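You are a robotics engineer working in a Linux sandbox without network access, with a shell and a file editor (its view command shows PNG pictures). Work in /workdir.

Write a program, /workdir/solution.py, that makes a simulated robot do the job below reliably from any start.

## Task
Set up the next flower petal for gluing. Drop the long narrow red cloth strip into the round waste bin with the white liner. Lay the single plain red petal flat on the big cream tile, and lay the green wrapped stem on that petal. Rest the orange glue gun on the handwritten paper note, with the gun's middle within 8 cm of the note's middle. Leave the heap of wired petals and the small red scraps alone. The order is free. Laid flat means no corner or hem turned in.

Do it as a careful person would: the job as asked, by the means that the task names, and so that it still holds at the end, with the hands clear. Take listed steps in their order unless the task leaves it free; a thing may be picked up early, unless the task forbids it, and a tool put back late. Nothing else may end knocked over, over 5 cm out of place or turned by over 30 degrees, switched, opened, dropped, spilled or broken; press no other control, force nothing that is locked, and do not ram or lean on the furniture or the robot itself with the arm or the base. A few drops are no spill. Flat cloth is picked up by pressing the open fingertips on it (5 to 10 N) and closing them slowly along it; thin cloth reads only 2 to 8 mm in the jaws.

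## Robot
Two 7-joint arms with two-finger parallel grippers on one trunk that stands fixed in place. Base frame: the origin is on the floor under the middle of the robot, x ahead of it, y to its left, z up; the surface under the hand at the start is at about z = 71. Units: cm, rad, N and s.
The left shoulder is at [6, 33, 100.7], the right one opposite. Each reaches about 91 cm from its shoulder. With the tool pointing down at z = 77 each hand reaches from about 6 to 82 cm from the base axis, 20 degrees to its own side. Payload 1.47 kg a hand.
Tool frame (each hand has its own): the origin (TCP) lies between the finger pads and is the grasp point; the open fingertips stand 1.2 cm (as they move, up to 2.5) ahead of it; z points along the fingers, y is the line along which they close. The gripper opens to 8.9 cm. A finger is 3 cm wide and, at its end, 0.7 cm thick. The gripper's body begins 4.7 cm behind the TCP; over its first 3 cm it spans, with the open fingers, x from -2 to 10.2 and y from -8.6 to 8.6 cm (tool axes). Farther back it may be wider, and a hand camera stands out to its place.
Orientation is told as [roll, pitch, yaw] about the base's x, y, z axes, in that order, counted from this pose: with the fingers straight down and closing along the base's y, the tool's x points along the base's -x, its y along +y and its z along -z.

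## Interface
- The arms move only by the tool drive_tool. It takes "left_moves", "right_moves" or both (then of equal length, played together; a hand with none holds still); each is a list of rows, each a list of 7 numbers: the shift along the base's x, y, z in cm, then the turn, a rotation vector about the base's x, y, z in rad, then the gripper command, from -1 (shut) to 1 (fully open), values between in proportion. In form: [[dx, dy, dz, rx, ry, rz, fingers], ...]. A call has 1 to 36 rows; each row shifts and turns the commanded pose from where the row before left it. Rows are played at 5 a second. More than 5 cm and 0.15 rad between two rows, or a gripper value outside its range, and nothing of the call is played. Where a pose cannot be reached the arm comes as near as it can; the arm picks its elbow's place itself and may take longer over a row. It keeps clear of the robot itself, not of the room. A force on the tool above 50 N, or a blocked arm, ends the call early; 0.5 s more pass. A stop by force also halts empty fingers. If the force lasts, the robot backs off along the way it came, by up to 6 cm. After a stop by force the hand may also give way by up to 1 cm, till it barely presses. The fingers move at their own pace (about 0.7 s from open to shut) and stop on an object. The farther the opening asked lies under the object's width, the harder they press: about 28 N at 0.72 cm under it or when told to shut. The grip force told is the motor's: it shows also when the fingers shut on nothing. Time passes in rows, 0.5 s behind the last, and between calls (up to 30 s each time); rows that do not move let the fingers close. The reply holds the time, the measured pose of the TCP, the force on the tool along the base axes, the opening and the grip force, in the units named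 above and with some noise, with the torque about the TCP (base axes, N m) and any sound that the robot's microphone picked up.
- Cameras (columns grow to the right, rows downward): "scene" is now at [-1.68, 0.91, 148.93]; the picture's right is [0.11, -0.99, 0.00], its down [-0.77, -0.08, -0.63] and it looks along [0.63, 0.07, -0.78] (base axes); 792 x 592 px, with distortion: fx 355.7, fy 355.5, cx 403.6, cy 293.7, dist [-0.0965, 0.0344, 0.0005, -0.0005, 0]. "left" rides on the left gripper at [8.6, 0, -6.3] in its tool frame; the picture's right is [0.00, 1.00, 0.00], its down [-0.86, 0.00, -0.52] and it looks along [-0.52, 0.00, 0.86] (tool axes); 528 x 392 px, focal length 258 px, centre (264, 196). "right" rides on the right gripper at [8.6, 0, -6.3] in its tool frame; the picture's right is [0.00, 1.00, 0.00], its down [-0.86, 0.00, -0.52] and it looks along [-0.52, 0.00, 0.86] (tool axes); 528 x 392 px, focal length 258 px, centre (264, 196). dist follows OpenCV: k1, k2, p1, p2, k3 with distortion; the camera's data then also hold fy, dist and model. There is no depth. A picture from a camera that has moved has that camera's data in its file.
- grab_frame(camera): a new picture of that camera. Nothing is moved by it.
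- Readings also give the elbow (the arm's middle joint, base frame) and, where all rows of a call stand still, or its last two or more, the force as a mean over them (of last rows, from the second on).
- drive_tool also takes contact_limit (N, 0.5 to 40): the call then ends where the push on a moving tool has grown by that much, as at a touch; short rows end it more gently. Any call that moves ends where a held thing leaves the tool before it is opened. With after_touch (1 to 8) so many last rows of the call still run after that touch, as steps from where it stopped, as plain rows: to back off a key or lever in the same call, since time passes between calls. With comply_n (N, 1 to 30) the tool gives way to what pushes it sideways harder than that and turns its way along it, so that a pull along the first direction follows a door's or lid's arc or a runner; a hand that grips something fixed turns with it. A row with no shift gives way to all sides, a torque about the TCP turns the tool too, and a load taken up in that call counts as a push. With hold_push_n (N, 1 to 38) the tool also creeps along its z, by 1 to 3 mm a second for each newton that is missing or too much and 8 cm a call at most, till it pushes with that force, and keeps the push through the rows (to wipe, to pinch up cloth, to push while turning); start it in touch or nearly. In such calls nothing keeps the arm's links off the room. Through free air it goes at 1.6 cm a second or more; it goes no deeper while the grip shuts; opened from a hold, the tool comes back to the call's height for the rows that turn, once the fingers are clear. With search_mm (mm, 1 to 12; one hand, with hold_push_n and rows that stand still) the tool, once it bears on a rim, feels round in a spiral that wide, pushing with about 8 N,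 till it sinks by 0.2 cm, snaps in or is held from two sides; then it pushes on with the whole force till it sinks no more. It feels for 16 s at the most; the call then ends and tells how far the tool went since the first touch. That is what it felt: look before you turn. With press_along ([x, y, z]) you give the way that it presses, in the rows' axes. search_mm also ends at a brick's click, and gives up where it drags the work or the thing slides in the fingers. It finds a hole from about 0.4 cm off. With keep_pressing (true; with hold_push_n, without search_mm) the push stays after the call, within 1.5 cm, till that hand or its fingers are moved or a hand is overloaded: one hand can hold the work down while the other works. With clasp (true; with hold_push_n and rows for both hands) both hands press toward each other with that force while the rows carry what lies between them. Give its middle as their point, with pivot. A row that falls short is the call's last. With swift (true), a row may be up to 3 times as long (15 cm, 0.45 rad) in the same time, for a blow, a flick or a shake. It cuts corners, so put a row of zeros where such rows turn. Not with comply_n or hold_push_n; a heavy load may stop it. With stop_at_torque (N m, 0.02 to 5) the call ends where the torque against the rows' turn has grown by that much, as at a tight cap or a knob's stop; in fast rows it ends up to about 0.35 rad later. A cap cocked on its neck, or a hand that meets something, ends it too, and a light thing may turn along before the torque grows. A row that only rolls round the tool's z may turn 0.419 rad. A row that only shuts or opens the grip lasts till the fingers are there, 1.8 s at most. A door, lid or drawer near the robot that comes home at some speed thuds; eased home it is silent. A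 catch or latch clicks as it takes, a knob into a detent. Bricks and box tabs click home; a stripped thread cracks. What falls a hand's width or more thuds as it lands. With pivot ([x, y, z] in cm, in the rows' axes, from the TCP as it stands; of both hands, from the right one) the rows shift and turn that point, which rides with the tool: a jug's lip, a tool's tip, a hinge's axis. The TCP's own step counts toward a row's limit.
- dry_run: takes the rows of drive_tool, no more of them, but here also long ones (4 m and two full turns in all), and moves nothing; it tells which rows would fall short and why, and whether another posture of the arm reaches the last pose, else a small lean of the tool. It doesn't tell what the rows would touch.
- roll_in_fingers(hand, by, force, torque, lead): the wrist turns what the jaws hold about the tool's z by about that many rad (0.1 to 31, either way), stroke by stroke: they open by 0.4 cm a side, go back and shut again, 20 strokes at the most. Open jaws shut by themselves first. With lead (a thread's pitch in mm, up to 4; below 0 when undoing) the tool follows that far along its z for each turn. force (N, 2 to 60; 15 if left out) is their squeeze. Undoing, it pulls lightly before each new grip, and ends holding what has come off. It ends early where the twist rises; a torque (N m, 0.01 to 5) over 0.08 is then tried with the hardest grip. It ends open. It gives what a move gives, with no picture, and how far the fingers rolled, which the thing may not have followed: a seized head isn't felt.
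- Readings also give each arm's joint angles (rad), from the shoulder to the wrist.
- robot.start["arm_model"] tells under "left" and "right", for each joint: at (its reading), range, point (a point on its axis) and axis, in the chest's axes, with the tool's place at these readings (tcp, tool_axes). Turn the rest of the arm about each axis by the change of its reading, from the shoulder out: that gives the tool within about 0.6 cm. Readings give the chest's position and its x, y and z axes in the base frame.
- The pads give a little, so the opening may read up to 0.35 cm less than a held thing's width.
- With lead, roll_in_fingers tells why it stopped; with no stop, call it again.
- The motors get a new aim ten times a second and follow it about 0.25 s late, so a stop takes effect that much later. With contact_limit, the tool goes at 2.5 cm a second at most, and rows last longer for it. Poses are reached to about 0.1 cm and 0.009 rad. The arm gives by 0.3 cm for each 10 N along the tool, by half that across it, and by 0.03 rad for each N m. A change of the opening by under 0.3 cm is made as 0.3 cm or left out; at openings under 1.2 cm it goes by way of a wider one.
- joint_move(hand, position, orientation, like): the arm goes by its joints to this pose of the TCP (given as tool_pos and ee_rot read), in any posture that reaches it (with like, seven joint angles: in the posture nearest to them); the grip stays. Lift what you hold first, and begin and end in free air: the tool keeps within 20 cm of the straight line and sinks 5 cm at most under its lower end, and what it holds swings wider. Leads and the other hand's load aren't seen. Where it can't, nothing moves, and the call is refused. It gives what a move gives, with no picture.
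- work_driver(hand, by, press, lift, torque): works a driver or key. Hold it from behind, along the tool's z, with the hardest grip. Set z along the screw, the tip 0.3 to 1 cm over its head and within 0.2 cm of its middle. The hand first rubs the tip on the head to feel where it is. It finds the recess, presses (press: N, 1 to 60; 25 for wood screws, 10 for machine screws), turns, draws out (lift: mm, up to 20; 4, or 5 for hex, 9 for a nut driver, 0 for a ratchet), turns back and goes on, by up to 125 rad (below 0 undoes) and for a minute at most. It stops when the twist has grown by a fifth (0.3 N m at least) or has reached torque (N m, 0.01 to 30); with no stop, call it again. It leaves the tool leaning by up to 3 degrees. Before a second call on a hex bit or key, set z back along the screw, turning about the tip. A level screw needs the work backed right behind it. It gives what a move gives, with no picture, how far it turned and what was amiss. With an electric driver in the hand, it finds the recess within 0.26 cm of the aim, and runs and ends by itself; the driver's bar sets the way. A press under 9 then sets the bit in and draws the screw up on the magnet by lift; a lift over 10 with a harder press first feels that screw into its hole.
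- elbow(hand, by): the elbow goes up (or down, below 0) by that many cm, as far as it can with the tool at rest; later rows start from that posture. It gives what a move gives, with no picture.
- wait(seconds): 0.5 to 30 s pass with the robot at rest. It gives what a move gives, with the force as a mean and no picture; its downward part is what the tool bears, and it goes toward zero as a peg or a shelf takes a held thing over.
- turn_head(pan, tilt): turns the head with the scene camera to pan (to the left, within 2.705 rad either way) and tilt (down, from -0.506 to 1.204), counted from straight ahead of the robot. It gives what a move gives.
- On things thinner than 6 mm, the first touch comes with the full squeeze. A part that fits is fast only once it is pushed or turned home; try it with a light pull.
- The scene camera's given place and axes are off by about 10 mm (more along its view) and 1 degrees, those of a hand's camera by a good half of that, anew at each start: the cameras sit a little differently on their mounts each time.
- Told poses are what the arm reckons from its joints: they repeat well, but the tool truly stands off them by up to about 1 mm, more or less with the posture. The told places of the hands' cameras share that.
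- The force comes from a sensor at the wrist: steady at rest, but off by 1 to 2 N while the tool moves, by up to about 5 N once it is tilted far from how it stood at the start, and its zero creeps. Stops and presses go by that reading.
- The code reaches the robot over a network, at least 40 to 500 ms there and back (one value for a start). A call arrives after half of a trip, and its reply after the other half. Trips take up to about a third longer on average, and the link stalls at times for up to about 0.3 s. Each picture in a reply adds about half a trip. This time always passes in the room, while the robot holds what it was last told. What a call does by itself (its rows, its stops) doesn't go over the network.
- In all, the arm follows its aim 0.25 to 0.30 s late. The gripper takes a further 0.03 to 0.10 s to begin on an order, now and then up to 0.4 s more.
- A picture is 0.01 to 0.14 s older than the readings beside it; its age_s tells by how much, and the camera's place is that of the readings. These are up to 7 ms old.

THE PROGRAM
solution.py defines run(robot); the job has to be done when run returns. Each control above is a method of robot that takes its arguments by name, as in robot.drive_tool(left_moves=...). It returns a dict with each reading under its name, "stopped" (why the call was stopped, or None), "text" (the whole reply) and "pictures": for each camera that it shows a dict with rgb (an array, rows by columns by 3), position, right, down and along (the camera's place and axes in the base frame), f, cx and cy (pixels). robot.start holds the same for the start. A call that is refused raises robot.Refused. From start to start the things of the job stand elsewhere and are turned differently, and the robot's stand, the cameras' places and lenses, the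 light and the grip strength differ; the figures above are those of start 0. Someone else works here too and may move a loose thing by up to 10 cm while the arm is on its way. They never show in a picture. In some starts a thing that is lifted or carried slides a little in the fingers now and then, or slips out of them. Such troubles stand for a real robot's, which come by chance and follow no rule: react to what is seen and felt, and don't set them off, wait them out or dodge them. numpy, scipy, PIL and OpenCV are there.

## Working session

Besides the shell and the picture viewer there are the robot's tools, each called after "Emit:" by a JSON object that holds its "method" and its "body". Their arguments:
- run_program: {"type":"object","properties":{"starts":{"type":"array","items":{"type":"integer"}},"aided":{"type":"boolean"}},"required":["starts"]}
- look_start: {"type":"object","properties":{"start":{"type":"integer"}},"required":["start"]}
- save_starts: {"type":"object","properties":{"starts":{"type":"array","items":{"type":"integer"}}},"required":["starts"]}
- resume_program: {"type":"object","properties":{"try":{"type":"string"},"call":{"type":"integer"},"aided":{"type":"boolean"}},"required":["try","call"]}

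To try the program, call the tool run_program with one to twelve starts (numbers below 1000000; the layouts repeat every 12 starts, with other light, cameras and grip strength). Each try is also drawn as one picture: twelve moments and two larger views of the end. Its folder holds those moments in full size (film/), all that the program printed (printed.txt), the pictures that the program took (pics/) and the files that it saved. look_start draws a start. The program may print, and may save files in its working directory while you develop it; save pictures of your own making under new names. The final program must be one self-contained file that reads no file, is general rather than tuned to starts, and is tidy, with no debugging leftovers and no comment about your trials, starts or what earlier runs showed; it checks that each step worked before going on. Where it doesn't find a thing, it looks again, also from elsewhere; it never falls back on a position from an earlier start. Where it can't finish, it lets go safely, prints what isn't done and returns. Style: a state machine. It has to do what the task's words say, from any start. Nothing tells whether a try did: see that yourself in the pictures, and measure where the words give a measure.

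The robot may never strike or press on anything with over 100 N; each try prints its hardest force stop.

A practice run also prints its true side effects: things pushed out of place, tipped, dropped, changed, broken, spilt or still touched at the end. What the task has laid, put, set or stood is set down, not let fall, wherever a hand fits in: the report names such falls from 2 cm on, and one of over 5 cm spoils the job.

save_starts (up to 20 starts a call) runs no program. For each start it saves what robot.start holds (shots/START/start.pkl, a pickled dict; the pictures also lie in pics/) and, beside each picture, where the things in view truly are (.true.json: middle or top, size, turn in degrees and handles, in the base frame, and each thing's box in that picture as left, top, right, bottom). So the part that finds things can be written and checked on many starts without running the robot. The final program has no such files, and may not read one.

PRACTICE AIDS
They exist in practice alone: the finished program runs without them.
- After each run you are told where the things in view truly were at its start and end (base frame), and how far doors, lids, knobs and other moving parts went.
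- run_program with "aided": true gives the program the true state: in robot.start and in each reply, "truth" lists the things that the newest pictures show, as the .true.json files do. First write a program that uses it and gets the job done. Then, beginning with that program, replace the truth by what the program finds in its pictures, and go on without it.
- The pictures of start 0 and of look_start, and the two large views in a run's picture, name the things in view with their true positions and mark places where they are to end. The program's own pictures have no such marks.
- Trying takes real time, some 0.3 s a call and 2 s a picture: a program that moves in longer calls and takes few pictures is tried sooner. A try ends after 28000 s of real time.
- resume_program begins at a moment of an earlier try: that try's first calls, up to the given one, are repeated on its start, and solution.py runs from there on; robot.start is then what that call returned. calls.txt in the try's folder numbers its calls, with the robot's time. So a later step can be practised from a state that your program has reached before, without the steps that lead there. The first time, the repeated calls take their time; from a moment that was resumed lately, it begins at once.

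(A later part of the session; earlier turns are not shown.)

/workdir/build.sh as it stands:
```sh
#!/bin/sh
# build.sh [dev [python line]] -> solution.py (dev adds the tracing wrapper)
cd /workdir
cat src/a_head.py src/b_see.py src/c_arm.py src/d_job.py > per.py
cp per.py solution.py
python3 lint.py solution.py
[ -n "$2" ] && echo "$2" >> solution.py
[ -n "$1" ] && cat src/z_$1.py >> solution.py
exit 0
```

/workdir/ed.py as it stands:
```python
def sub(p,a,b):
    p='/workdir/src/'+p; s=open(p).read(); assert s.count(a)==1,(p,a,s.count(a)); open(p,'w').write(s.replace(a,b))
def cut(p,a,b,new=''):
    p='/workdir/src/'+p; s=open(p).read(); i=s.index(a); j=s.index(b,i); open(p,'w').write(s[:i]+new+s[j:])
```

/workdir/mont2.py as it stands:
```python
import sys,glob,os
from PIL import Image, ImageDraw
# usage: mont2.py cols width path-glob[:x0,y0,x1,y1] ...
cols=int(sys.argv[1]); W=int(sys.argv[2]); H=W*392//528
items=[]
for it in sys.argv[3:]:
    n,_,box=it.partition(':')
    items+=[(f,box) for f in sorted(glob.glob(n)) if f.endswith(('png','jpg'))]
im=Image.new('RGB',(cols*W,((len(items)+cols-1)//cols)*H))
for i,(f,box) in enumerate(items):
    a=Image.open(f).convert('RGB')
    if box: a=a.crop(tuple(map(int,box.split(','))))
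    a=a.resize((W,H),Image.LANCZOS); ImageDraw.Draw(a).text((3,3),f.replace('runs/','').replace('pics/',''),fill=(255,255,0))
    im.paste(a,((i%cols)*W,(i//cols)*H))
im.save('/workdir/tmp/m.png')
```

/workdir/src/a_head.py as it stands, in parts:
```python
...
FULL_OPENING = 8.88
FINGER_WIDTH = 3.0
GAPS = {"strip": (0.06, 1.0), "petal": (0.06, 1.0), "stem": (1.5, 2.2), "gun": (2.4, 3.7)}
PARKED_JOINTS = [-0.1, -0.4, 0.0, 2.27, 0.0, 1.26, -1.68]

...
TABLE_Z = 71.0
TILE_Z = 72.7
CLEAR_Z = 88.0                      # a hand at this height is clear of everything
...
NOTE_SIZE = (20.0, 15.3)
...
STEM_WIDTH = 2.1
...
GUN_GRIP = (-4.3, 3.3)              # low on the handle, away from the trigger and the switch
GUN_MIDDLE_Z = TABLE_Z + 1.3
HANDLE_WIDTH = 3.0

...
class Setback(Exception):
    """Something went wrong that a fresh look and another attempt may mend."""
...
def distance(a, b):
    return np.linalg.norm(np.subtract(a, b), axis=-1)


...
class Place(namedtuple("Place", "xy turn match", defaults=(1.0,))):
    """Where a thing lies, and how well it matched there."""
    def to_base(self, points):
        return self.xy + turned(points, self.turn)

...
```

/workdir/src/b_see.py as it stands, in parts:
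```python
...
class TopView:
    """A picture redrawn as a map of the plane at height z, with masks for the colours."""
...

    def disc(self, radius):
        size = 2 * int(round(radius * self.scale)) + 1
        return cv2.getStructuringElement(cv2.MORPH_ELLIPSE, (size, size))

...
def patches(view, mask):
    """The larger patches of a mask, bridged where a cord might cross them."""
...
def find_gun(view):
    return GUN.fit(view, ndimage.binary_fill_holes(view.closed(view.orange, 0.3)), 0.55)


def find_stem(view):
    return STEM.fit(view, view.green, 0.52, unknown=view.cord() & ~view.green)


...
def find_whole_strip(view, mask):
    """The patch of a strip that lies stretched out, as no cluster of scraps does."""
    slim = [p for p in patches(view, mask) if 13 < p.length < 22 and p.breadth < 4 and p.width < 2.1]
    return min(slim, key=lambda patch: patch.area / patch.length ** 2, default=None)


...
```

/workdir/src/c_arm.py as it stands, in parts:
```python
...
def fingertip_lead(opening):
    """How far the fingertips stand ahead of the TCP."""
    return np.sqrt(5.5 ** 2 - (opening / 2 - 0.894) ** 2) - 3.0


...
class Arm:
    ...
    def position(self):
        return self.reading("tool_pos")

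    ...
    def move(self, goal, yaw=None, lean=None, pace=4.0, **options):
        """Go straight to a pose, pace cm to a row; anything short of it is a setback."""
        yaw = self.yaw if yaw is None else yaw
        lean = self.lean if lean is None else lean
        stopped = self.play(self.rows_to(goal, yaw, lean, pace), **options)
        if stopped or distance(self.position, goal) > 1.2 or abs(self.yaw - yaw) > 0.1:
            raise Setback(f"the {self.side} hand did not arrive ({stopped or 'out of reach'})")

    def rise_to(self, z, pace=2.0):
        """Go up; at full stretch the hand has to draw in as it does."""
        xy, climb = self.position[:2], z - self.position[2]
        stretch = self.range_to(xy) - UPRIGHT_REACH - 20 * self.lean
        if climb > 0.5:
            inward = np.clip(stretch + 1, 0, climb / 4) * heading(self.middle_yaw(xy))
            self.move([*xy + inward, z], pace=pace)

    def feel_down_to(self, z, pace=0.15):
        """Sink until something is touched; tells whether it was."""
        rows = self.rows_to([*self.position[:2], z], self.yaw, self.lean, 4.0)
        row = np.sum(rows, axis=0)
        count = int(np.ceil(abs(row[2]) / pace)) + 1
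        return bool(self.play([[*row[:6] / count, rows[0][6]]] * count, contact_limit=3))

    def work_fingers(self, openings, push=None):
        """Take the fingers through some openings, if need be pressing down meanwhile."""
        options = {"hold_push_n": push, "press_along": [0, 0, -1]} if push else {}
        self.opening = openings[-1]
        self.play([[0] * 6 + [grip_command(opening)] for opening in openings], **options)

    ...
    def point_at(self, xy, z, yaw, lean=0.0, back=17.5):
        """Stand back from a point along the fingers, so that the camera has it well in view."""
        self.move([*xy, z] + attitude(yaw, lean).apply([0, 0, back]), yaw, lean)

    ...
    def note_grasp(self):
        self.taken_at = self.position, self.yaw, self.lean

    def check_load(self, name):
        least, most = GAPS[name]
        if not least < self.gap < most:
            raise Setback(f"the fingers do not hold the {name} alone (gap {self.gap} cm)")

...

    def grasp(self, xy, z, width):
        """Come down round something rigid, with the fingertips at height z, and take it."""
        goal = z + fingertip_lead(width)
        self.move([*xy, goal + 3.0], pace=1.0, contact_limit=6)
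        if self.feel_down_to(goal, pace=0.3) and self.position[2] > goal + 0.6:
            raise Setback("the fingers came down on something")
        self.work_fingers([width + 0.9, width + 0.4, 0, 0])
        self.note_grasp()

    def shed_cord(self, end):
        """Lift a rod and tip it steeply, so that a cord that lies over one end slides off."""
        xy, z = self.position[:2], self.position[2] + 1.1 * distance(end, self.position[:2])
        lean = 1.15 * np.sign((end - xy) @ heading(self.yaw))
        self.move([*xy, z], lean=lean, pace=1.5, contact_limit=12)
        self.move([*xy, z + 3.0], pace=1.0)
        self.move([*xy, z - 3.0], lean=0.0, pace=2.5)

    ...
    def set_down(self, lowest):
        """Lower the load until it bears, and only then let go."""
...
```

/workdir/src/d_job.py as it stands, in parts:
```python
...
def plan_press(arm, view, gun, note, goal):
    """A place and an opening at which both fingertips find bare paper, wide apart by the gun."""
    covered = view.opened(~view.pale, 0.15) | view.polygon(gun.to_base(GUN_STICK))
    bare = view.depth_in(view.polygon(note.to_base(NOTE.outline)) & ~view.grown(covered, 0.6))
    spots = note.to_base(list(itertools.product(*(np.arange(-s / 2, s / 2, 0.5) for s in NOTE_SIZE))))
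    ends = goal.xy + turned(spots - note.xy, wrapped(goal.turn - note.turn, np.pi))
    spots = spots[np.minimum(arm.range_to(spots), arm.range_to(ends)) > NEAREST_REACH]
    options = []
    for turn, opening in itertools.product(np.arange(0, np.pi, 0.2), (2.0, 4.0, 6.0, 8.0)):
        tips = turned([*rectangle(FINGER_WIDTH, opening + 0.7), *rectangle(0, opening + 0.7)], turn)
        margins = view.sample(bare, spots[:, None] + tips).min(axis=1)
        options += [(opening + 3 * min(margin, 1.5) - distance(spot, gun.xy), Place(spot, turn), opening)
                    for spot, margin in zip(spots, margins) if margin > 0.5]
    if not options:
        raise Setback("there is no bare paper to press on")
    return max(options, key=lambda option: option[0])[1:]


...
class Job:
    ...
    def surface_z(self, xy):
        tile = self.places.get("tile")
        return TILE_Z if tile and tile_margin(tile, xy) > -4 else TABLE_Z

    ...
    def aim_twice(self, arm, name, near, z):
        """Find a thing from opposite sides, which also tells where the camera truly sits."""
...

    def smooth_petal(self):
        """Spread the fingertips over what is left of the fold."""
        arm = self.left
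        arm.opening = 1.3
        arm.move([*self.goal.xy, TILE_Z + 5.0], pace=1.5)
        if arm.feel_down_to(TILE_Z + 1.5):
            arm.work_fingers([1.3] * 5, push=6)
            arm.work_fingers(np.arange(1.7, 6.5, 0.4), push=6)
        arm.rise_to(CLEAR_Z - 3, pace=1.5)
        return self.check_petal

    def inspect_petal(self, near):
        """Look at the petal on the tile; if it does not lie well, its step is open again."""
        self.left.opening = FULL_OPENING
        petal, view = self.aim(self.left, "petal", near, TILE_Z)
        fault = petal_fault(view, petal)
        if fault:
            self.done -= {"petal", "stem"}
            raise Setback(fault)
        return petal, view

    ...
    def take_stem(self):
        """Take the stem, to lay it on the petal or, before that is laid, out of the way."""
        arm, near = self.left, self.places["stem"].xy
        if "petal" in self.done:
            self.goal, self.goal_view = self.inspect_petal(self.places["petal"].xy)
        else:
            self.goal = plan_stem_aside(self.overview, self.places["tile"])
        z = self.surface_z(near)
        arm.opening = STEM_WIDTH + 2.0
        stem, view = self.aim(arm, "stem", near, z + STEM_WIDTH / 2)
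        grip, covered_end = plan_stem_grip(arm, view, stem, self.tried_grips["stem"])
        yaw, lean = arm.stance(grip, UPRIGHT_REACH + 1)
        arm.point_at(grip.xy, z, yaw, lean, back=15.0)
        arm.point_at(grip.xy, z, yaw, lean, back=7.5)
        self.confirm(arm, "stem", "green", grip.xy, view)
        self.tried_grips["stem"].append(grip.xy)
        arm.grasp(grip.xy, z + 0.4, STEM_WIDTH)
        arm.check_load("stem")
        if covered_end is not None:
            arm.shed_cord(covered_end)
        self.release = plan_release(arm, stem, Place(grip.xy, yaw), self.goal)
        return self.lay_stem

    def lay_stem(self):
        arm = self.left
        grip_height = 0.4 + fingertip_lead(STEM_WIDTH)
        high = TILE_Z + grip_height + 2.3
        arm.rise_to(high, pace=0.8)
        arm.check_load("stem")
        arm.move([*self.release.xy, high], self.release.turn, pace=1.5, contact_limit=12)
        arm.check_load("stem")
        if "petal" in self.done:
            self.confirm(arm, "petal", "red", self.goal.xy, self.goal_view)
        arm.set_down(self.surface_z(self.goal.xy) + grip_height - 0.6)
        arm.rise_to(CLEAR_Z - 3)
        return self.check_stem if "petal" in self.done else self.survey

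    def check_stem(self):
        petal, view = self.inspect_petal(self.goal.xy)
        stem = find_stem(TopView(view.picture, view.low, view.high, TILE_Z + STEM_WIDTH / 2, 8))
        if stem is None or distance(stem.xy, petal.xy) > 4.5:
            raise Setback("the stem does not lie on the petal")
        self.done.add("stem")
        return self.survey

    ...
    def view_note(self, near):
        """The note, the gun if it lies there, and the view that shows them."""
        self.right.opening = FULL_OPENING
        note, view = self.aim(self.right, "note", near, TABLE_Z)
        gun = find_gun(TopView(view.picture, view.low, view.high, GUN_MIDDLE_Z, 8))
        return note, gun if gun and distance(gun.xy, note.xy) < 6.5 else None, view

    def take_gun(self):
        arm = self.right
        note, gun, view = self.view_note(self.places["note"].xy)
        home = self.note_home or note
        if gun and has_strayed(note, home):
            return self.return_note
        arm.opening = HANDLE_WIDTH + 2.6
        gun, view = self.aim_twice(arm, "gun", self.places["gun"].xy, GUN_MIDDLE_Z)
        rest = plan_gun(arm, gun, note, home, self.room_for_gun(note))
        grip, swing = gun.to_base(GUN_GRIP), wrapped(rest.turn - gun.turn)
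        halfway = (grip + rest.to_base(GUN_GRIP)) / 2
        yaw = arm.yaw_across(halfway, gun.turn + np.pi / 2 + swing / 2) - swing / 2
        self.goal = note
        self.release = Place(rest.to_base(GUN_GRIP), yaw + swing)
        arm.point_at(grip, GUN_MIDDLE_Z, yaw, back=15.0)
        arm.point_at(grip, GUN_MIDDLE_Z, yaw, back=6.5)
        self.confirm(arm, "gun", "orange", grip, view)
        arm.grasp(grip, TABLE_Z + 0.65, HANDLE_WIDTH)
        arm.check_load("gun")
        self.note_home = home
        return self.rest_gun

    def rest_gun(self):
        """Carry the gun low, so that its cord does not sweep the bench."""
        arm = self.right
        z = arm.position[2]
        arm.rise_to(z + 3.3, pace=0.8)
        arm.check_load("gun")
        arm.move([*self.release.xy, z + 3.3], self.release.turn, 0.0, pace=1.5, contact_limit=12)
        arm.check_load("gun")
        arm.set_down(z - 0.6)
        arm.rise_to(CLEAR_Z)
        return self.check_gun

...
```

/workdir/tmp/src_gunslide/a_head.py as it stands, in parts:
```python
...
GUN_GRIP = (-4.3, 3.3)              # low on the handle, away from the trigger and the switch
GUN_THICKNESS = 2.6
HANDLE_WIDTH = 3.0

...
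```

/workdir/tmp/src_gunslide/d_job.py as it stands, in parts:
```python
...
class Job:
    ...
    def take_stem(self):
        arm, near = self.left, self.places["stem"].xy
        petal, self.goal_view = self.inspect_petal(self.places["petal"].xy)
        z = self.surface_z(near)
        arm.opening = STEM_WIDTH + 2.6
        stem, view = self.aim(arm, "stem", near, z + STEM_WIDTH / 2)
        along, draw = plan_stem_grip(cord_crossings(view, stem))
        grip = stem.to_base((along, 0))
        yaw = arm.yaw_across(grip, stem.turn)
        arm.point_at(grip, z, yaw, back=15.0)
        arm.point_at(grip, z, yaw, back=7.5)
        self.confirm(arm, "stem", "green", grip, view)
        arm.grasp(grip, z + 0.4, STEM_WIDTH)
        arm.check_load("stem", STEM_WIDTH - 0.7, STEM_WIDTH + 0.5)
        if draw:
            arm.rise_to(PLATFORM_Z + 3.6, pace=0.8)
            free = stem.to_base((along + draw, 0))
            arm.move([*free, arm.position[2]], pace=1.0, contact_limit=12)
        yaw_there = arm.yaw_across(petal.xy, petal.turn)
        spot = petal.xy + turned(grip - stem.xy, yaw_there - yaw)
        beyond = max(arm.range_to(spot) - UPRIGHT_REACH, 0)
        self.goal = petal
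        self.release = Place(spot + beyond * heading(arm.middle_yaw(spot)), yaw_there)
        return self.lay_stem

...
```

```bash
cd /workdir; python3 - <<'E'
from ed import sub, cut
cut('d_job.py','    def smooth_petal(self):','    def inspect_petal','''    def smooth_petal(self):
        """Spread the fingertips over what is left of the fold."""
        arm = self.left
        for xy, opening in ((self.release.xy, 2.5), (self.goal.xy, 1.3)):
            arm.stroke_outward(xy, TILE_Z, opening)
        arm.rise_to(CLEAR_Z - 3, pace=1.5)
        return self.check_petal

''')
cut('c_arm.py','    def grasp(self','    def shed_cord','''    def stroke_outward(self, xy, z, opening):
        """Press the fingertips on cloth and open them along it."""
        self.opening = opening
        self.move([*xy, z + 5.0], pace=1.5)
        if self.feel_down_to(z + 1.5):
            self.work_fingers([opening] * 5, push=6)
            self.work_fingers(opening + np.arange(0.4, 5.0, 0.4), push=6)
        self.rise_to(z + 5.0, pace=1.0)

    def grasp(self, xy, z, width):
        """Take a rigid thing off a surface at height z or under, with the tips just clear of it."""
        lead = fingertip_lead(width) + TIP_CLEARANCE
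        self.move([*xy, z + lead + 3.0], pace=1.0, contact_limit=6)
        if self.feel_down_to(TABLE_Z + lead, pace=0.3):
            floor = self.position[2] - fingertip_lead(self.opening)
            if floor > z + 1.2:
                raise Setback("the fingers came down on something")
            self.move([*xy, floor + lead if z > TABLE_Z else self.position[2]], pace=1.0)
        self.work_fingers([width + 0.9, width + 0.4, 0, 0])
        self.note_grasp()

''')
sub('a_head.py','FINGER_WIDTH = 3.0\n','FINGER_WIDTH = 3.0\nTIP_CLEARANCE = 0.5                 # over the surface, when a rigid thing is taken\n')
sub('d_job.py','arm.grasp(grip.xy, z + 0.4, STEM_WIDTH)','arm.grasp(grip.xy, self.surface_z(grip.xy), STEM_WIDTH)')
sub('d_job.py','grip_height = 0.4 + fingertip_lead(STEM_WIDTH)','grip_height = TIP_CLEARANCE + fingertip_lead(STEM_WIDTH)')
sub('d_job.py','arm.grasp(grip, TABLE_Z + 0.65, HANDLE_WIDTH)','arm.grasp(grip, self.surface_z(grip), HANDLE_WIDTH)')
sub('d_job.py','''        gun, view = self.aim_twice(arm, "gun", self.places["gun"].xy, GUN_MIDDLE_Z)
''','''        near = self.places["gun"].xy
        z = self.surface_z(near) + GUN_THICKNESS / 2
        gun, view = self.aim_twice(arm, "gun", near, z)
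''')
sub('d_job.py','''        arm.point_at(grip, GUN_MIDDLE_Z, yaw, back=15.0)
        arm.point_at(grip, GUN_MIDDLE_Z, yaw, back=6.5)
''','''        arm.point_at(grip, z, yaw, back=15.0)
        arm.point_at(grip, z, yaw, back=6.5)
''')
sub('d_job.py','''        gun = find_gun(TopView(view.picture, view.low, view.high, GUN_MIDDLE_Z, 8))''','''        gun = find_gun(view.raised(GUN_THICKNESS / 2))''')
sub('d_job.py','''find_stem(TopView(view.picture, view.low, view.high, TILE_Z + STEM_WIDTH / 2, 8))''','''find_stem(view.raised(STEM_WIDTH / 2))''')
sub('b_see.py','''    def disc(self''','''    def raised(self, height):
        """The same picture drawn as a map of a higher plane."""
        return TopView(self.picture, self.low, self.high, self.z + height, self.scale)

    def disc(self''')
sub('a_head.py','GUN_MIDDLE_Z = TABLE_Z + 1.3\n','GUN_THICKNESS = 2.6\n')
sub('d_job.py','''        z = arm.position[2]
        arm.rise_to(z + 3.3, pace=0.8)
        arm.check_load("gun")
        arm.move([*self.release.xy, z + 3.3], self.release.turn, 0.0, pace=1.5, contact_limit=12)
        arm.check_load("gun")
        arm.set_down(z - 0.6)
''','''        high = arm.position[2] + 3.3
        arm.rise_to(high, pace=0.8)
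        arm.check_load("gun")
        arm.move([*self.release.xy, high], self.release.turn, 0.0, pace=1.5, contact_limit=12)
        arm.check_load("gun")
        arm.set_down(TABLE_Z + fingertip_lead(HANDLE_WIDTH) - 0.1)
''')
sub('b_see.py','''    slim = [p for p in patches(view, mask) if 13 < p.length < 22 and p.breadth < 4 and p.width < 2.1]
''','''    slim = [patch for patch in patches(view, mask)
            if 13 < patch.length < 22 and patch.breadth < 4 and patch.width < 2.1]
''')
sub('d_job.py','''    spots = note.to_base(list(itertools.product(*(np.arange(-s / 2, s / 2, 0.5) for s in NOTE_SIZE))))
''','''    axes = [np.arange(-side / 2, side / 2, 0.5) for side in NOTE_SIZE]
    spots = note.to_base(list(itertools.product(*axes)))
''')
sub('d_job.py','''        options += [(opening + 3 * min(margin, 1.5) - distance(spot, gun.xy), Place(spot, turn), opening)
                    for spot, margin in zip(spots, margins) if margin > 0.5]
''','''        merits = opening + 3 * np.minimum(margins, 1.5) - distance(spots, gun.xy)
        options += [(merit, Place(spot, turn), opening)
                    for spot, margin, merit in zip(spots, margins, merits) if margin > 0.5]
''')
E
./build.sh dev; grep -n "GUN_MIDDLE_Z" src/*; sed -n '/def grasp/,/note_grasp/p' src/c_arm.py
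```

```text
unused local contour in __init__
unused globals []
unused methods []
long lines []
    def grasp(self, xy, z, width):
        """Take a rigid thing off a surface at height z or under, with the tips just clear of it."""
        lead = fingertip_lead(width) + TIP_CLEARANCE
        self.move([*xy, z + lead + 3.0], pace=1.0, contact_limit=6)
        if self.feel_down_to(TABLE_Z + lead, pace=0.3):
            floor = self.position[2] - fingertip_lead(self.opening)
            if floor > z + 1.2:
                raise Setback("the fingers came down on something")
            self.move([*xy, floor + lead if z > TABLE_Z else self.position[2]], pace=1.0)
        self.work_fingers([width + 0.9, width + 0.4, 0, 0])
        self.note_grasp()
```

```bash
cd /workdir; python3 - <<'E'
from ed import sub, cut
sub('c_arm.py','''            floor = self.position[2] - fingertip_lead(self.opening)
            if floor > z + 1.2:
                raise Setback("the fingers came down on something")
            self.move([*xy, floor + lead if z > TABLE_Z else self.position[2]], pace=1.0)
''','''            if self.position[2] - fingertip_lead(self.opening) > z + 1.0:
                raise Setback("the fingers came down on something")
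            self.move(self.position + (0, 0, TIP_CLEARANCE), pace=0.5)
''')
E
./build.sh dev
```

```text
unused local contour in __init__
unused globals []
unused methods []
long lines []
```

Emit:
{"method": "run_program", "body": {"starts": [24,25,26,27,28,29]}}

```text
start 24: the program ran to its end; ended at 268 s after 114 calls; force stops 0; side effects: none; picture: runs/023_start24/film.png
truly, at the start (base frame, cm): cloth strip middle [69.1, 18.2, 72.9], its own corners [[77.2, 21.2, 72.9], [60.6, 16.8, 72.8], [61.0, 15.4, 72.7], [77.6, 19.7, 72.8]], 100% lying open; waste bin middle [61.2, -24.2, 61.8], turned -90.0 degrees; plain petal middle [30.9, 35.0, 71.2], its own corners [[24.2, 39.7, 71.0], [21.7, 32.0, 71.0], [35.8, 28.3, 71.0], [38.0, 39.8, 71.0]], 100% lying open; work tile top [73.8, 27.0, 72.7], turned -90.0 degrees; wrapped flower stem middle [35.2, 15.1, 72.0], turned 149.0 degrees; hot glue gun middle [36.1, -5.3, 72.3], turned -66.0 degrees; handwritten note middle [31.0, -25.0, 71.0], its own corners [[22.5, -15.5, 71.0], [24.4, -34.5, 71.0], [39.7, -35.6, 71.0], [37.7, -14.5, 71.0]], 100% lying open; glue gun switch middle [35.5, -0.9, 73.7], turned to 12.0 degrees (shut -12.0, open 12.0); glue gun trigger middle [34.5, -4.6, 72.3], turned to -0.0 degrees (shut 0.0, open 22.0); cloth offcut middle [62.2, -4.2, 72.1], its own corners [[61.1, -5.8, 72.0], [63.4, -4.2, 72.1], [63.3, -2.7, 72.0], [61.0, -4.3, 72.0]], 100% lying open; cloth offcut middle [62.5, -2.1, 72.1], its own corners [[61.0, -2.9, 72.0], [63.8, -2.5, 72.1], [63.9, -1.2, 72.0], [61.1, -1.7, 72.0]], 100% lying open; cloth offcut middle [62.9, -10.9, 72.1], its own corners [[61.1, -11.7, 72.0], [64.6, -11.2, 72.0], [64.7, -10.1, 72.0], [61.2, -10.5, 72.0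]], 100% lying open; glue gun cord middle [62.0, 5.4, 72.8]; cloth offcut middle [64.3, -5.1, 72.1], its own corners [[63.1, -5.4, 72.1], [65.6, -6.5, 72.2], [65.5, -4.9, 72.2], [63.0, -3.7, 72.0]], 100% lying open; cloth offcut middle [64.3, -7.4, 72.1], its own corners [[63.6, -8.3, 72.0], [65.9, -7.5, 72.1], [65.0, -6.5, 72.1], [62.8, -7.4, 72.0]], 100% lying open; cloth offcut middle [65.2, -3.0, 72.1], its own corners [[64.0, -4.3, 72.0], [66.7, -3.0, 72.0], [66.4, -1.7, 72.0], [63.7, -3.0, 72.0]], 100% lying open
truly, at the end (base frame, cm): cloth strip middle [60.5, -23.2, 53.7], its own corners [[67.9, -25.6, 52.3], [53.8, -25.1, 56.7], [53.9, -24.0, 57.7], [68.3, -24.7, 53.4]], 80% lying open; waste bin middle [61.2, -24.2, 61.8], turned -90.0 degrees; plain petal middle [67.7, 33.6, 72.9], its own corners [[61.5, 38.9, 72.7], [58.3, 31.5, 72.7], [72.1, 26.5, 73.0], [75.3, 37.8, 73.0]], 100% lying open; work tile top [73.8, 27.0, 72.7], turned -90.0 degrees; wrapped flower stem middle [68.7, 32.8, 73.8], turned 175.0 degrees; hot glue gun middle [35.8, -23.5, 72.3], turned -63.0 degrees; handwritten note middle [31.0, -25.0, 71.0], its own corners [[22.5, -15.5, 71.0], [24.5, -34.5, 71.0], [39.7, -35.6, 71.0], [37.7, -14.5, 71.0]], 100% lying open; glue gun trigger middle [34.1, -22.9, 72.4], turned to -0.0 degrees (shut 0.0, open 22.0); glue gun switch middle [34.9, -19.1, 73.7], turned to 12.0 degrees (shut -12.0, open 12.0); stem wire middle [60.3, 48.2, 72.1], turned -4.0 degrees; stem wire middle [60.0, 49.1, 72.1], turned -5.0 degrees; stem wire middle [60.3, 48.8, 72.1], turned -5.0 degrees; stem wire middle [59.0, 50.6, 72.1], turned -7.0 degrees; stem wire middle [58.9, 50.9, 72.1], turned -7.0 degrees; stem wire middle [61.1, 47.9, 72.1], turned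 -4.0 degrees; stem wire middle [60.0, 50.0, 72.1], turned -6.0 degrees
truly, parts that move: glue gun switch turns from -12 (shut) to 12 (open) degrees: 12 at the start, 12 to 12 on the way, 12 at the end; glue gun trigger turns from 0 (shut) to 22 (open) degrees: -0 at the start, -0 to -0 on the way, -0 at the end; glue stick in the gun slides from 0 (shut) to 90 (open) mm: 0 at the start, 0 to 0 on the way, 0 at the end
Done: drop the strip into the bin
Done: lay the petal flat on the tile
Done: lay the stem on the petal
Done: rest the glue gun on the note

start 25: the program ran to its end; ended at 268 s after 116 calls; force stops 0; side effects: none; picture: runs/023_start25/film.png
truly, at the start (base frame, cm): cloth strip middle [69.1, 13.2, 72.9], its own corners [[77.2, 16.2, 72.9], [60.6, 11.8, 72.8], [61.0, 10.4, 72.7], [77.6, 14.7, 72.8]], 100% lying open; waste bin middle [61.2, -29.2, 61.8], turned -90.0 degrees; plain petal middle [30.9, 30.0, 71.2], its own corners [[24.2, 34.7, 71.0], [21.7, 27.0, 71.0], [35.8, 23.3, 71.0], [38.0, 34.8, 71.0]], 100% lying open; work tile top [73.8, 22.0, 72.7], turned -90.0 degrees; wrapped flower stem middle [27.6, 11.8, 72.0], turned -63.0 degrees; hot glue gun middle [33.3, -18.0, 72.3], turned 149.0 degrees; handwritten note middle [31.2, -30.4, 71.0], its own corners [[22.2, -21.3, 71.0], [25.0, -40.2, 71.0], [40.3, -40.6, 71.0], [37.4, -19.6, 71.0]], 100% lying open; glue gun switch middle [36.4, -21.2, 73.7], turned to 12.0 degrees (shut -12.0, open 12.0); glue gun trigger middle [35.1, -17.6, 72.4], turned to -0.0 degrees (shut 0.0, open 22.0); glue gun cord middle [54.0, -9.4, 73.1]; glue stick in the gun middle [47.6, -21.4, 72.5], slid to -0.0 (shut 0.0, open 9.0); cloth offcut middle [62.2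, -9.2, 72.1], its own corners [[61.1, -10.8, 72.0], [63.4, -9.2, 72.1], [63.3, -7.7, 72.0], [61.0, -9.3, 72.0]], 100% lying open; cloth offcut middle [62.5, -7.1, 72.1], its own corners [[61.0, -7.9, 72.0], [63.8, -7.5, 72.1], [63.9, -6.2, 72.0], [61.1, -6.7, 72.0]], 100% lying open; cloth offcut middle [62.9, -15.9, 72.1], its own corners [[61.1, -16.7, 72.0], [64.6, -16.2, 72.0], [64.7, -15.1, 72.0], [61.2, -15.5, 72.0]], 100% lying open; cloth offcut middle [64.3, -10.1, 72.1], its own corners [[63.1, -10.4, 72.1], [65.6, -11.5, 72.2], [65.5, -9.9, 72.2], [63.0, -8.7, 72.0]], 100% lying open; cloth offcut middle [64.3, -12.4, 72.1], its own corners [[63.6, -13.3, 72.0], [65.9, -12.5, 72.1], [65.0, -11.5, 72.1], [62.8, -12.4, 72.0]], 100% lying open
truly, at the end (base frame, cm): cloth strip middle [62.9, -32.6, 54.0], its own corners [[68.3, -27.7, 53.6], [57.3, -33.4, 58.3], [56.3, -32.9, 57.3], [67.7, -27.3, 52.3]], 64% lying open; waste bin middle [61.2, -29.2, 61.8], turned -90.0 degrees; plain petal middle [68.4, 27.7, 72.9], its own corners [[62.0, 32.7, 72.7], [59.1, 25.2, 72.7], [73.0, 20.7, 73.2], [75.8, 32.1, 73.1]], 100% lying open; work tile top [73.8, 22.0, 72.7], turned -90.0 degrees; wrapped flower stem middle [67.7, 27.0, 73.8], turned -5.0 degrees; hot glue gun middle [29.6, -28.8, 72.3], turned 150.0 degrees; handwritten note middle [31.1, -30.8, 71.0], its own corners [[22.3, -21.5, 71.0], [24.8, -40.5, 71.0], [40.1, -41.2, 71.0], [37.5, -20.2, 71.0]], 100% lying open; glue stick in the gun middle [43.9, -32.0, 72.4], slid to 0.0 (shut 0.0, open 9.0); glue gun switch middle [32.8, -32.0, 73.7], turned to 12.0 degrees (shut -12.0, open 12.0); glue gun trigger middle [31.3, -28.4, 72.4], turned to -0.0 degrees (shut 0.0, open 22.0); stem wire middle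 [59.0, 45.6, 72.1], turned -7.0 degrees; stem wire middle [58.9, 45.9, 72.1], turned -7.0 degrees; stem wire middle [60.0, 44.1, 72.1], turned -5.0 degrees; stem wire middle [60.3, 43.2, 72.1], turned -4.0 degrees; stem wire middle [59.2, 46.2, 72.1], turned -7.0 degrees; stem wire middle [60.3, 43.8, 72.1], turned -5.0 degrees
truly, parts that move: glue gun switch turns from -12 (shut) to 12 (open) degrees: 12 at the start, 12 to 12 on the way, 12 at the end; glue gun trigger turns from 0 (shut) to 22 (open) degrees: -0 at the start, -0 to -0 on the way, -0 at the end; glue stick in the gun slides from 0 (shut) to 90 (open) mm: -0 at the start, -0 to -0 on the way, 0 at the end
Done: drop the strip into the bin
Done: lay the petal flat on the tile
Done: lay the stem on the petal
Done: rest the glue gun on the note

start 26: the program ran to its end; ended at 352 s after 158 calls; force stops 0; side effects: none; picture: runs/023_start26/film.png
truly, at the start (base frame, cm): cloth strip middle [74.1, 18.2, 72.9], its own corners [[82.2, 21.2, 72.9], [65.6, 16.8, 72.8], [66.0, 15.4, 72.7], [82.6, 19.7, 72.8]], 100% lying open; waste bin middle [66.2, -24.2, 61.8], turned -90.0 degrees; plain petal middle [35.9, 35.0, 71.2], its own corners [[29.2, 39.7, 71.0], [26.7, 32.0, 71.0], [40.8, 28.3, 71.0], [43.0, 39.8, 71.0]], 100% lying open; work tile top [78.8, 27.0, 72.7], turned -90.0 degrees; wrapped flower stem middle [35.0, 19.0, 72.0], turned 0.0 degrees; hot glue gun middle [45.5, 4.6, 72.3], turned 71.0 degrees; handwritten note middle [36.0, -25.0, 71.0], its own corners [[27.5, -15.5, 71.0], [29.5, -34.5, 71.0], [44.7, -35.6, 71.0], [42.7, -14.5, 71.0]], 100% lying open; glue gun switch middle [43.0, 0.9, 73.7], turned to 12.0 degrees (shut -12.0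, open 12.0); glue stick in the gun middle [45.0, -10.1, 72.3], slid to 0.0 (shut 0.0, open 9.0); glue gun trigger middle [46.2, 3.0, 72.3], turned to -0.0 degrees (shut 0.0, open 22.0); glue gun cord middle [61.0, -6.2, 72.8]
truly, at the end (base frame, cm): cloth strip middle [65.1, -28.1, 52.6], its own corners [[72.4, -27.4, 53.3], [59.4, -24.0, 53.8], [59.2, -23.7, 52.3], [72.4, -27.4, 51.8]], 45% lying open; waste bin middle [66.2, -24.2, 61.8], turned -90.0 degrees; plain petal middle [72.3, 33.3, 73.0], its own corners [[65.7, 38.1, 72.7], [63.0, 30.4, 72.7], [77.1, 26.6, 73.9], [79.4, 37.9, 73.2]], 100% lying open; work tile top [78.8, 27.0, 72.7], turned -90.0 degrees; wrapped flower stem middle [71.5, 33.6, 73.8], turned -1.0 degrees; hot glue gun middle [32.3, -23.9, 72.3], turned 110.0 degrees; handwritten note middle [36.4, -25.2, 71.0], its own corners [[27.2, -16.3, 71.0], [30.5, -35.1, 71.0], [45.8, -35.1, 71.0], [42.3, -14.2, 71.0]], 100% lying open; glue stick in the gun middle [41.3, -35.5, 72.4], slid to 0.0 (shut 0.0, open 9.0); glue gun switch middle [32.7, -28.4, 73.7], turned to 12.0 degrees (shut -12.0, open 12.0); glue gun trigger middle [33.9, -24.7, 72.4], turned to -0.0 degrees (shut 0.0, open 22.0); stem wire middle [64.0, 50.6, 72.1], turned -7.0 degrees; stem wire middle [65.3, 48.2, 72.1], turned -4.0 degrees; stem wire middle [63.9, 50.9, 72.1], turned -7.0 degrees; stem wire middle [65.0, 49.1, 72.1], turned -5.0 degrees; stem wire middle [65.3, 48.8, 72.1], turned -5.0 degrees; stem wire middle [64.2, 51.2, 72.1], turned -7.0 degrees
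truly, parts that move: glue gun switch turns from -12 (shut) to 12 (open) degrees: 12 at the start, 12 to 12 on the way, 12 at the end; glue stick in the gun slides from 0 (shut) to 90 (open) mm: 0 at the start, 0 to 0 on the way, 0 at the end; glue gun trigger turns from 0 (shut) to 22 (open) degrees: -0 at the start, -0 to -0 on the way, -0 at the end
Setback in check_gun: the note is not where it was
Setback in check_gun: the note has been dragged out of place
Done: drop the strip into the bin
Done: lay the petal flat on the tile
Done: lay the stem on the petal
Done: rest the glue gun on the note

start 27: the program ran to its end; ended at 260 s after 114 calls; force stops 0; side effects: none; picture: runs/023_start27/film.png
truly, at the start (base frame, cm): cloth strip middle [69.1, 8.2, 72.9], its own corners [[77.2, 11.2, 72.9], [60.6, 6.8, 72.8], [61.0, 5.4, 72.7], [77.6, 9.7, 72.8]], 100% lying open; waste bin middle [61.2, -34.2, 61.8], turned -90.0 degrees; plain petal middle [30.9, 25.0, 71.2], its own corners [[24.2, 29.7, 71.0], [21.7, 22.0, 71.0], [35.8, 18.3, 71.0], [38.0, 29.8, 71.0]], 100% lying open; work tile top [73.8, 17.0, 72.7], turned -90.0 degrees; wrapped flower stem middle [24.0, -12.1, 72.0], turned 64.0 degrees; hot glue gun middle [41.2, -6.8, 72.3], turned -109.0 degrees; handwritten note middle [31.0, -35.0, 71.0], its own corners [[22.4, -25.5, 71.0], [24.4, -44.5, 71.0], [39.7, -45.6, 71.0], [37.7, -24.5, 71.0]], 100% lying open; glue stick in the gun middle [41.6, 7.9, 72.4], slid to 0.0 (shut 0.0, open 9.0); stem wire middle [60.3, 38.2, 72.1], turned -4.0 degrees; stem wire middle [61.1, 37.9, 72.1], turned -4.0 degrees; stem wire middle [60.3, 38.8, 72.1], turned -5.0 degrees; stem wire middle [60.0, 39.1, 72.1], turned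 -5.0 degrees; stem wire middle [61.1, 38.5, 72.1], turned -4.0 degrees; stem wire middle [59.0, 40.6, 72.1], turned -7.0 degrees; stem wire middle [60.6, 39.4, 72.1], turned -6.0 degrees; stem wire middle [60.0, 40.0, 72.1], turned -6.0 degrees
truly, at the end (base frame, cm): cloth strip middle [61.0, -37.8, 52.6], its own corners [[68.1, -35.9, 53.3], [54.1, -35.0, 53.5], [54.4, -34.4, 52.1], [68.1, -35.8, 51.8]], 51% lying open; waste bin middle [61.2, -34.2, 61.8], turned -90.0 degrees; plain petal middle [68.1, 21.3, 73.0], its own corners [[62.6, 27.3, 72.7], [58.4, 20.4, 72.7], [71.4, 13.7, 74.0], [76.1, 24.2, 73.1]], 100% lying open; work tile top [73.8, 17.0, 72.7], turned -90.0 degrees; wrapped flower stem middle [68.2, 20.4, 73.8], turned 166.0 degrees; hot glue gun middle [30.7, -33.1, 72.3], turned -89.0 degrees; handwritten note middle [31.0, -35.0, 71.0], its own corners [[22.5, -25.5, 71.0], [24.5, -44.5, 71.0], [39.7, -45.6, 71.0], [37.7, -24.5, 71.0]], 100% lying open; glue gun switch middle [31.8, -28.8, 73.7], turned to 12.0 degrees (shut -12.0, open 12.0); glue gun trigger middle [29.5, -31.8, 72.4], turned to -0.0 degrees (shut 0.0, open 22.0); stem wire middle [58.9, 40.9, 72.1], turned -7.0 degrees; stem wire middle [59.0, 40.6, 72.1], turned -7.0 degrees; stem wire middle [59.2, 41.2, 72.1], turned -7.0 degrees; stem wire middle [60.0, 39.1, 72.1], turned -5.0 degrees; stem wire middle [60.0, 40.3, 72.1], turned -7.0 degrees; stem wire middle [60.0, 40.0, 72.1], turned -6.0 degrees; stem wire middle [60.3, 38.8, 72.1], turned -5.0 degrees
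truly, parts that move: glue stick in the gun slides from 0 (shut) to 90 (open) mm: 0 at the start, 0 to 0 on the way, 0 at the end; glue gun switch turns from -12 (shut) to 12 (open) degrees: 12 at the start, 12 to 12 on the way, 12 at the end; glue gun trigger turns from 0 (shut) to 22 (open) degrees: -0 at the start, -0 to -0 on the way, -0 at the end
Done: drop the strip into the bin
Done: lay the petal flat on the tile
Done: lay the stem on the petal
Done: rest the glue gun on the note

start 28: the program ran to its end; ended at 279 s after 114 calls; force stops 0; side effects: none; picture: runs/023_start28/film.png
truly, at the start (base frame, cm): cloth strip middle [74.1, 8.2, 72.9], its own corners [[82.2, 11.2, 72.9], [65.6, 6.8, 72.8], [66.0, 5.4, 72.7], [82.6, 9.7, 72.8]], 100% lying open; waste bin middle [66.2, -34.2, 61.8], turned -90.0 degrees; plain petal middle [35.9, 25.0, 71.2], its own corners [[29.2, 29.7, 71.0], [26.7, 22.0, 71.0], [40.8, 18.3, 71.0], [43.0, 29.8, 71.0]], 100% lying open; work tile top [78.8, 17.0, 72.7], turned -90.0 degrees; wrapped flower stem middle [29.0, 5.9, 72.0], turned -129.0 degrees; hot glue gun middle [34.2, -20.3, 72.3], turned 130.0 degrees; handwritten note middle [36.0, -35.0, 71.0], its own corners [[27.4, -25.5, 71.0], [29.5, -44.6, 71.0], [44.8, -45.6, 71.0], [42.7, -24.5, 71.0]], 100% lying open; glue gun switch middle [36.1, -24.4, 73.7], turned to 12.0 degrees (shut -12.0, open 12.0); glue gun trigger middle [36.0, -20.5, 72.4], turned to -0.0 degrees (shut 0.0, open 22.0); glue stick in the gun middle [46.6, -28.2, 72.4], slid to 0.0 (shut 0.0, open 9.0); glue gun cord middle [58.1, -12.6, 73.8]; stem wire middle [65.3, 38.2, 72.1], turned -4.0 degrees; stem wire middle [65.0, 39.1, 72.1], turned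 -5.0 degrees; stem wire middle [64.0, 40.6, 72.1], turned -7.0 degrees; stem wire middle [65.3, 38.8, 72.1], turned -5.0 degrees; stem wire middle [63.9, 40.9, 72.1], turned -7.0 degrees
truly, at the end (base frame, cm): cloth strip middle [69.3, -31.7, 52.6], its own corners [[71.8, -38.6, 51.8], [62.9, -28.0, 51.8], [62.8, -28.0, 53.3], [71.8, -38.6, 53.3]], 48% lying open; waste bin middle [66.2, -34.2, 61.8], turned -90.0 degrees; plain petal middle [73.7, 23.0, 72.9], its own corners [[69.2, 16.2, 72.7], [76.9, 13.9, 72.7], [80.2, 28.1, 73.4], [68.7, 29.9, 73.1]], 100% lying open; work tile top [78.8, 17.0, 72.7], turned -90.0 degrees; wrapped flower stem middle [71.6, 22.8, 73.8], turned -92.0 degrees; hot glue gun middle [35.7, -33.3, 72.3], turned 141.0 degrees; handwritten note middle [36.6, -36.7, 71.0], its own corners [[27.8, -27.3, 71.0], [30.2, -46.3, 71.0], [45.5, -47.1, 71.0], [43.0, -26.0, 71.0]], 100% lying open; glue gun switch middle [38.3, -36.9, 73.7], turned to 12.0 degrees (shut -12.0, open 12.0); glue gun trigger middle [37.5, -33.2, 72.4], turned to -0.0 degrees (shut 0.0, open 22.0); glue stick in the gun middle [49.3, -38.8, 72.4], slid to 0.0 (shut 0.0, open 9.0); stem wire middle [63.9, 40.9, 72.1], turned -7.0 degrees; stem wire middle [64.0, 40.6, 72.1], turned -7.0 degrees; stem wire middle [64.2, 41.2, 72.1], turned -7.0 degrees; stem wire middle [65.0, 39.1, 72.1], turned -5.0 degrees; stem wire middle [65.0, 40.3, 72.1], turned -7.0 degrees; stem wire middle [65.0, 40.0, 72.1], turned -6.0 degrees
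truly, parts that move: glue gun switch turns from -12 (shut) to 12 (open) degrees: 12 at the start, 12 to 12 on the way, 12 at the end; glue gun trigger turns from 0 (shut) to 22 (open) degrees: -0 at the start, -0 to -0 on the way, -0 at the end; glue stick in the gun slides from 0 (shut) to 90 (open) mm: 0 at the start, 0 to 0 on the way, 0 at the end
Done: drop the strip into the bin
Done: lay the petal flat on the tile
Done: lay the stem on the petal
Done: rest the glue gun on the note

start 29: the program ran to its end; ended at 253 s after 114 calls; force stops 0; side effects: none; picture: runs/023_start29/film.png
truly, at the start (base frame, cm): cloth strip middle [74.1, 8.2, 72.9], its own corners [[82.2, 11.2, 72.9], [65.6, 6.8, 72.8], [66.0, 5.4, 72.7], [82.6, 9.7, 72.8]], 100% lying open; waste bin middle [66.2, -34.2, 61.8], turned -90.0 degrees; plain petal middle [35.9, 25.0, 71.2], its own corners [[29.2, 29.7, 71.0], [26.7, 22.0, 71.0], [40.8, 18.3, 71.0], [43.0, 29.8, 71.0]], 100% lying open; work tile top [78.8, 17.0, 72.7], turned -90.0 degrees; wrapped flower stem middle [46.8, 27.2, 72.0], turned -86.0 degrees; hot glue gun middle [28.7, -18.8, 72.3], turned -77.0 degrees; handwritten note middle [36.0, -35.0, 71.0], its own corners [[27.4, -25.5, 71.0], [29.4, -44.5, 71.0], [44.7, -45.6, 71.0], [42.7, -24.5, 71.0]], 100% lying open; cloth offcut middle [67.9, -20.9, 72.1], its own corners [[66.1, -21.7, 72.0], [69.6, -21.2, 72.0], [69.7, -20.1, 72.0], [66.2, -20.5, 72.0]], 100% lying open; cloth offcut middle [67.2, -14.2, 72.1], its own corners [[66.1, -15.8, 72.0], [68.4, -14.2, 72.1], [68.3, -12.7, 72.0], [66.0, -14.3, 72.0]], 100% lying open; glue gun switch middle [28.9, -14.4, 73.7], turned to 12.0 degrees (shut -12.0, open 12.0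); cloth offcut middle [67.5, -12.1, 72.1], its own corners [[66.0, -12.9, 72.0], [68.8, -12.5, 72.1], [68.9, -11.2, 72.0], [66.1, -11.7, 72.0]], 100% lying open; cloth offcut middle [69.3, -17.4, 72.1], its own corners [[68.6, -18.3, 72.0], [70.9, -17.5, 72.1], [70.0, -16.5, 72.1], [67.8, -17.4, 72.0]], 100% lying open; glue gun cord middle [61.3, -3.1, 72.8]; cloth offcut middle [69.3, -15.1, 72.1], its own corners [[68.1, -15.4, 72.1], [70.6, -16.5, 72.2], [70.5, -14.9, 72.2], [68.0, -13.7, 72.0]], 100% lying open; glue gun trigger middle [27.2, -17.8, 72.3], turned to -0.0 degrees (shut 0.0, open 22.0); cloth offcut middle [71.0, -16.6, 72.1], its own corners [[71.1, -17.9, 72.0], [72.2, -15.6, 72.1], [70.9, -15.3, 72.1], [69.8, -17.6, 72.0]], 100% lying open
truly, at the end (base frame, cm): cloth strip middle [65.1, -35.9, 52.6], its own corners [[72.1, -38.1, 53.3], [60.9, -29.6, 53.4], [60.9, -29.6, 51.9], [72.1, -38.0, 51.8]], 42% lying open; waste bin middle [66.2, -34.2, 61.8], turned -90.0 degrees; plain petal middle [71.5, 23.8, 73.0], its own corners [[64.4, 19.7, 72.7], [70.4, 14.2, 72.7], [79.6, 25.6, 73.2], [70.1, 32.2, 73.3]], 100% lying open; work tile top [78.8, 17.0, 72.7], turned -90.0 degrees; wrapped flower stem middle [71.8, 22.8, 73.8], turned 65.0 degrees; hot glue gun middle [34.0, -33.6, 72.3], turned -67.0 degrees; handwritten note middle [36.0, -35.1, 71.0], its own corners [[27.4, -25.5, 71.0], [29.4, -44.6, 71.0], [44.7, -45.6, 71.0], [42.6, -24.5, 71.0]], 100% lying open; glue gun switch middle [33.4, -29.2, 73.7], turned to 12.0 degrees (shut -12.0, open 12.0); glue gun trigger middle [32.4, -32.9, 72.4], turned to -0.0 degrees (shut 0.0, open 22.0); stem wire middle [63.9, 40.9, 72.1], turned -7.0 degrees; stem wire middle [64.0, 40.6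, 72.1], turned -7.0 degrees; glue stick in the gun middle [24.6, -22.4, 72.4], slid to 0.0 (shut 0.0, open 9.0); stem wire middle [64.2, 41.2, 72.1], turned -7.0 degrees; stem wire middle [65.0, 39.1, 72.1], turned -5.0 degrees; stem wire middle [65.0, 40.3, 72.1], turned -7.0 degrees; stem wire middle [65.0, 40.0, 72.1], turned -6.0 degrees
truly, parts that move: glue gun switch turns from -12 (shut) to 12 (open) degrees: 12 at the start, 12 to 12 on the way, 12 at the end; glue gun trigger turns from 0 (shut) to 22 (open) degrees: -0 at the start, -0 to -0 on the way, -0 at the end; glue stick in the gun slides from 0 (shut) to 90 (open) mm: 0 at the start, 0 to 0 on the way, 0 at the end
Done: drop the strip into the bin
Done: lay the petal flat on the tile
Done: lay the stem on the petal
Done: rest the glue gun on the note
```

```bash
cd /workdir; cp per.py tmp/v1_six_ok.py; python3 mont2.py 3 420 $(for s in 24 25 26 27 28 29; do echo $(ls runs/023_start$s/pics/*left.png | tail -1):130,10,400,230; done)  $(for s in 24 25 26 27 28 29; do ls runs/023_start$s/pics/*right.png | tail -1; done); grep -h "changed_share" runs/023*/log.txt | awk '{print $NF}' | tr '\n' ' '; grep -h " survey " runs/023_start2[4-9]/log.txt | grep "\[\]" | cut -c1-150
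```

```text
0.000 0.000 0.013 0.029 0.000 0.000 0.000 0.000 0.032 0.000 0.000 0.000 0.000 0.000 0.000 0.000 0.000 0.000 0.000 0.039 0.010 0.000 0.000 0.000 0.036 0.000 0.000 0.000 0.000 0.028 0.021 [  4   5.9] survey [] bin:0.84 note:0.87 gun:0.68 tile:0.95 petal:0.79 stem:0.59 strip:1.00
[  4   5.3] survey [] bin:0.75 note:0.84 gun:0.72 tile:0.62 petal:0.68 stem:0.67 strip:1.00
[  4   5.5] survey [] bin:0.85 note:0.83 gun:0.70 tile:0.95 petal:0.89 stem:0.77 strip:1.00
[  4   6.4] survey [] bin:0.85 note:0.83 gun:0.78 tile:0.93 petal:0.93 stem:0.83 strip:1.00
[  4   6.4] survey [] bin:0.85 note:0.81 gun:0.76 tile:0.91 petal:0.91 stem:0.81 strip:1.00
[  4   5.7] survey [] bin:0.81 note:0.80 gun:0.81 tile:0.92 petal:0.91 stem:0.67 strip:1.00
```

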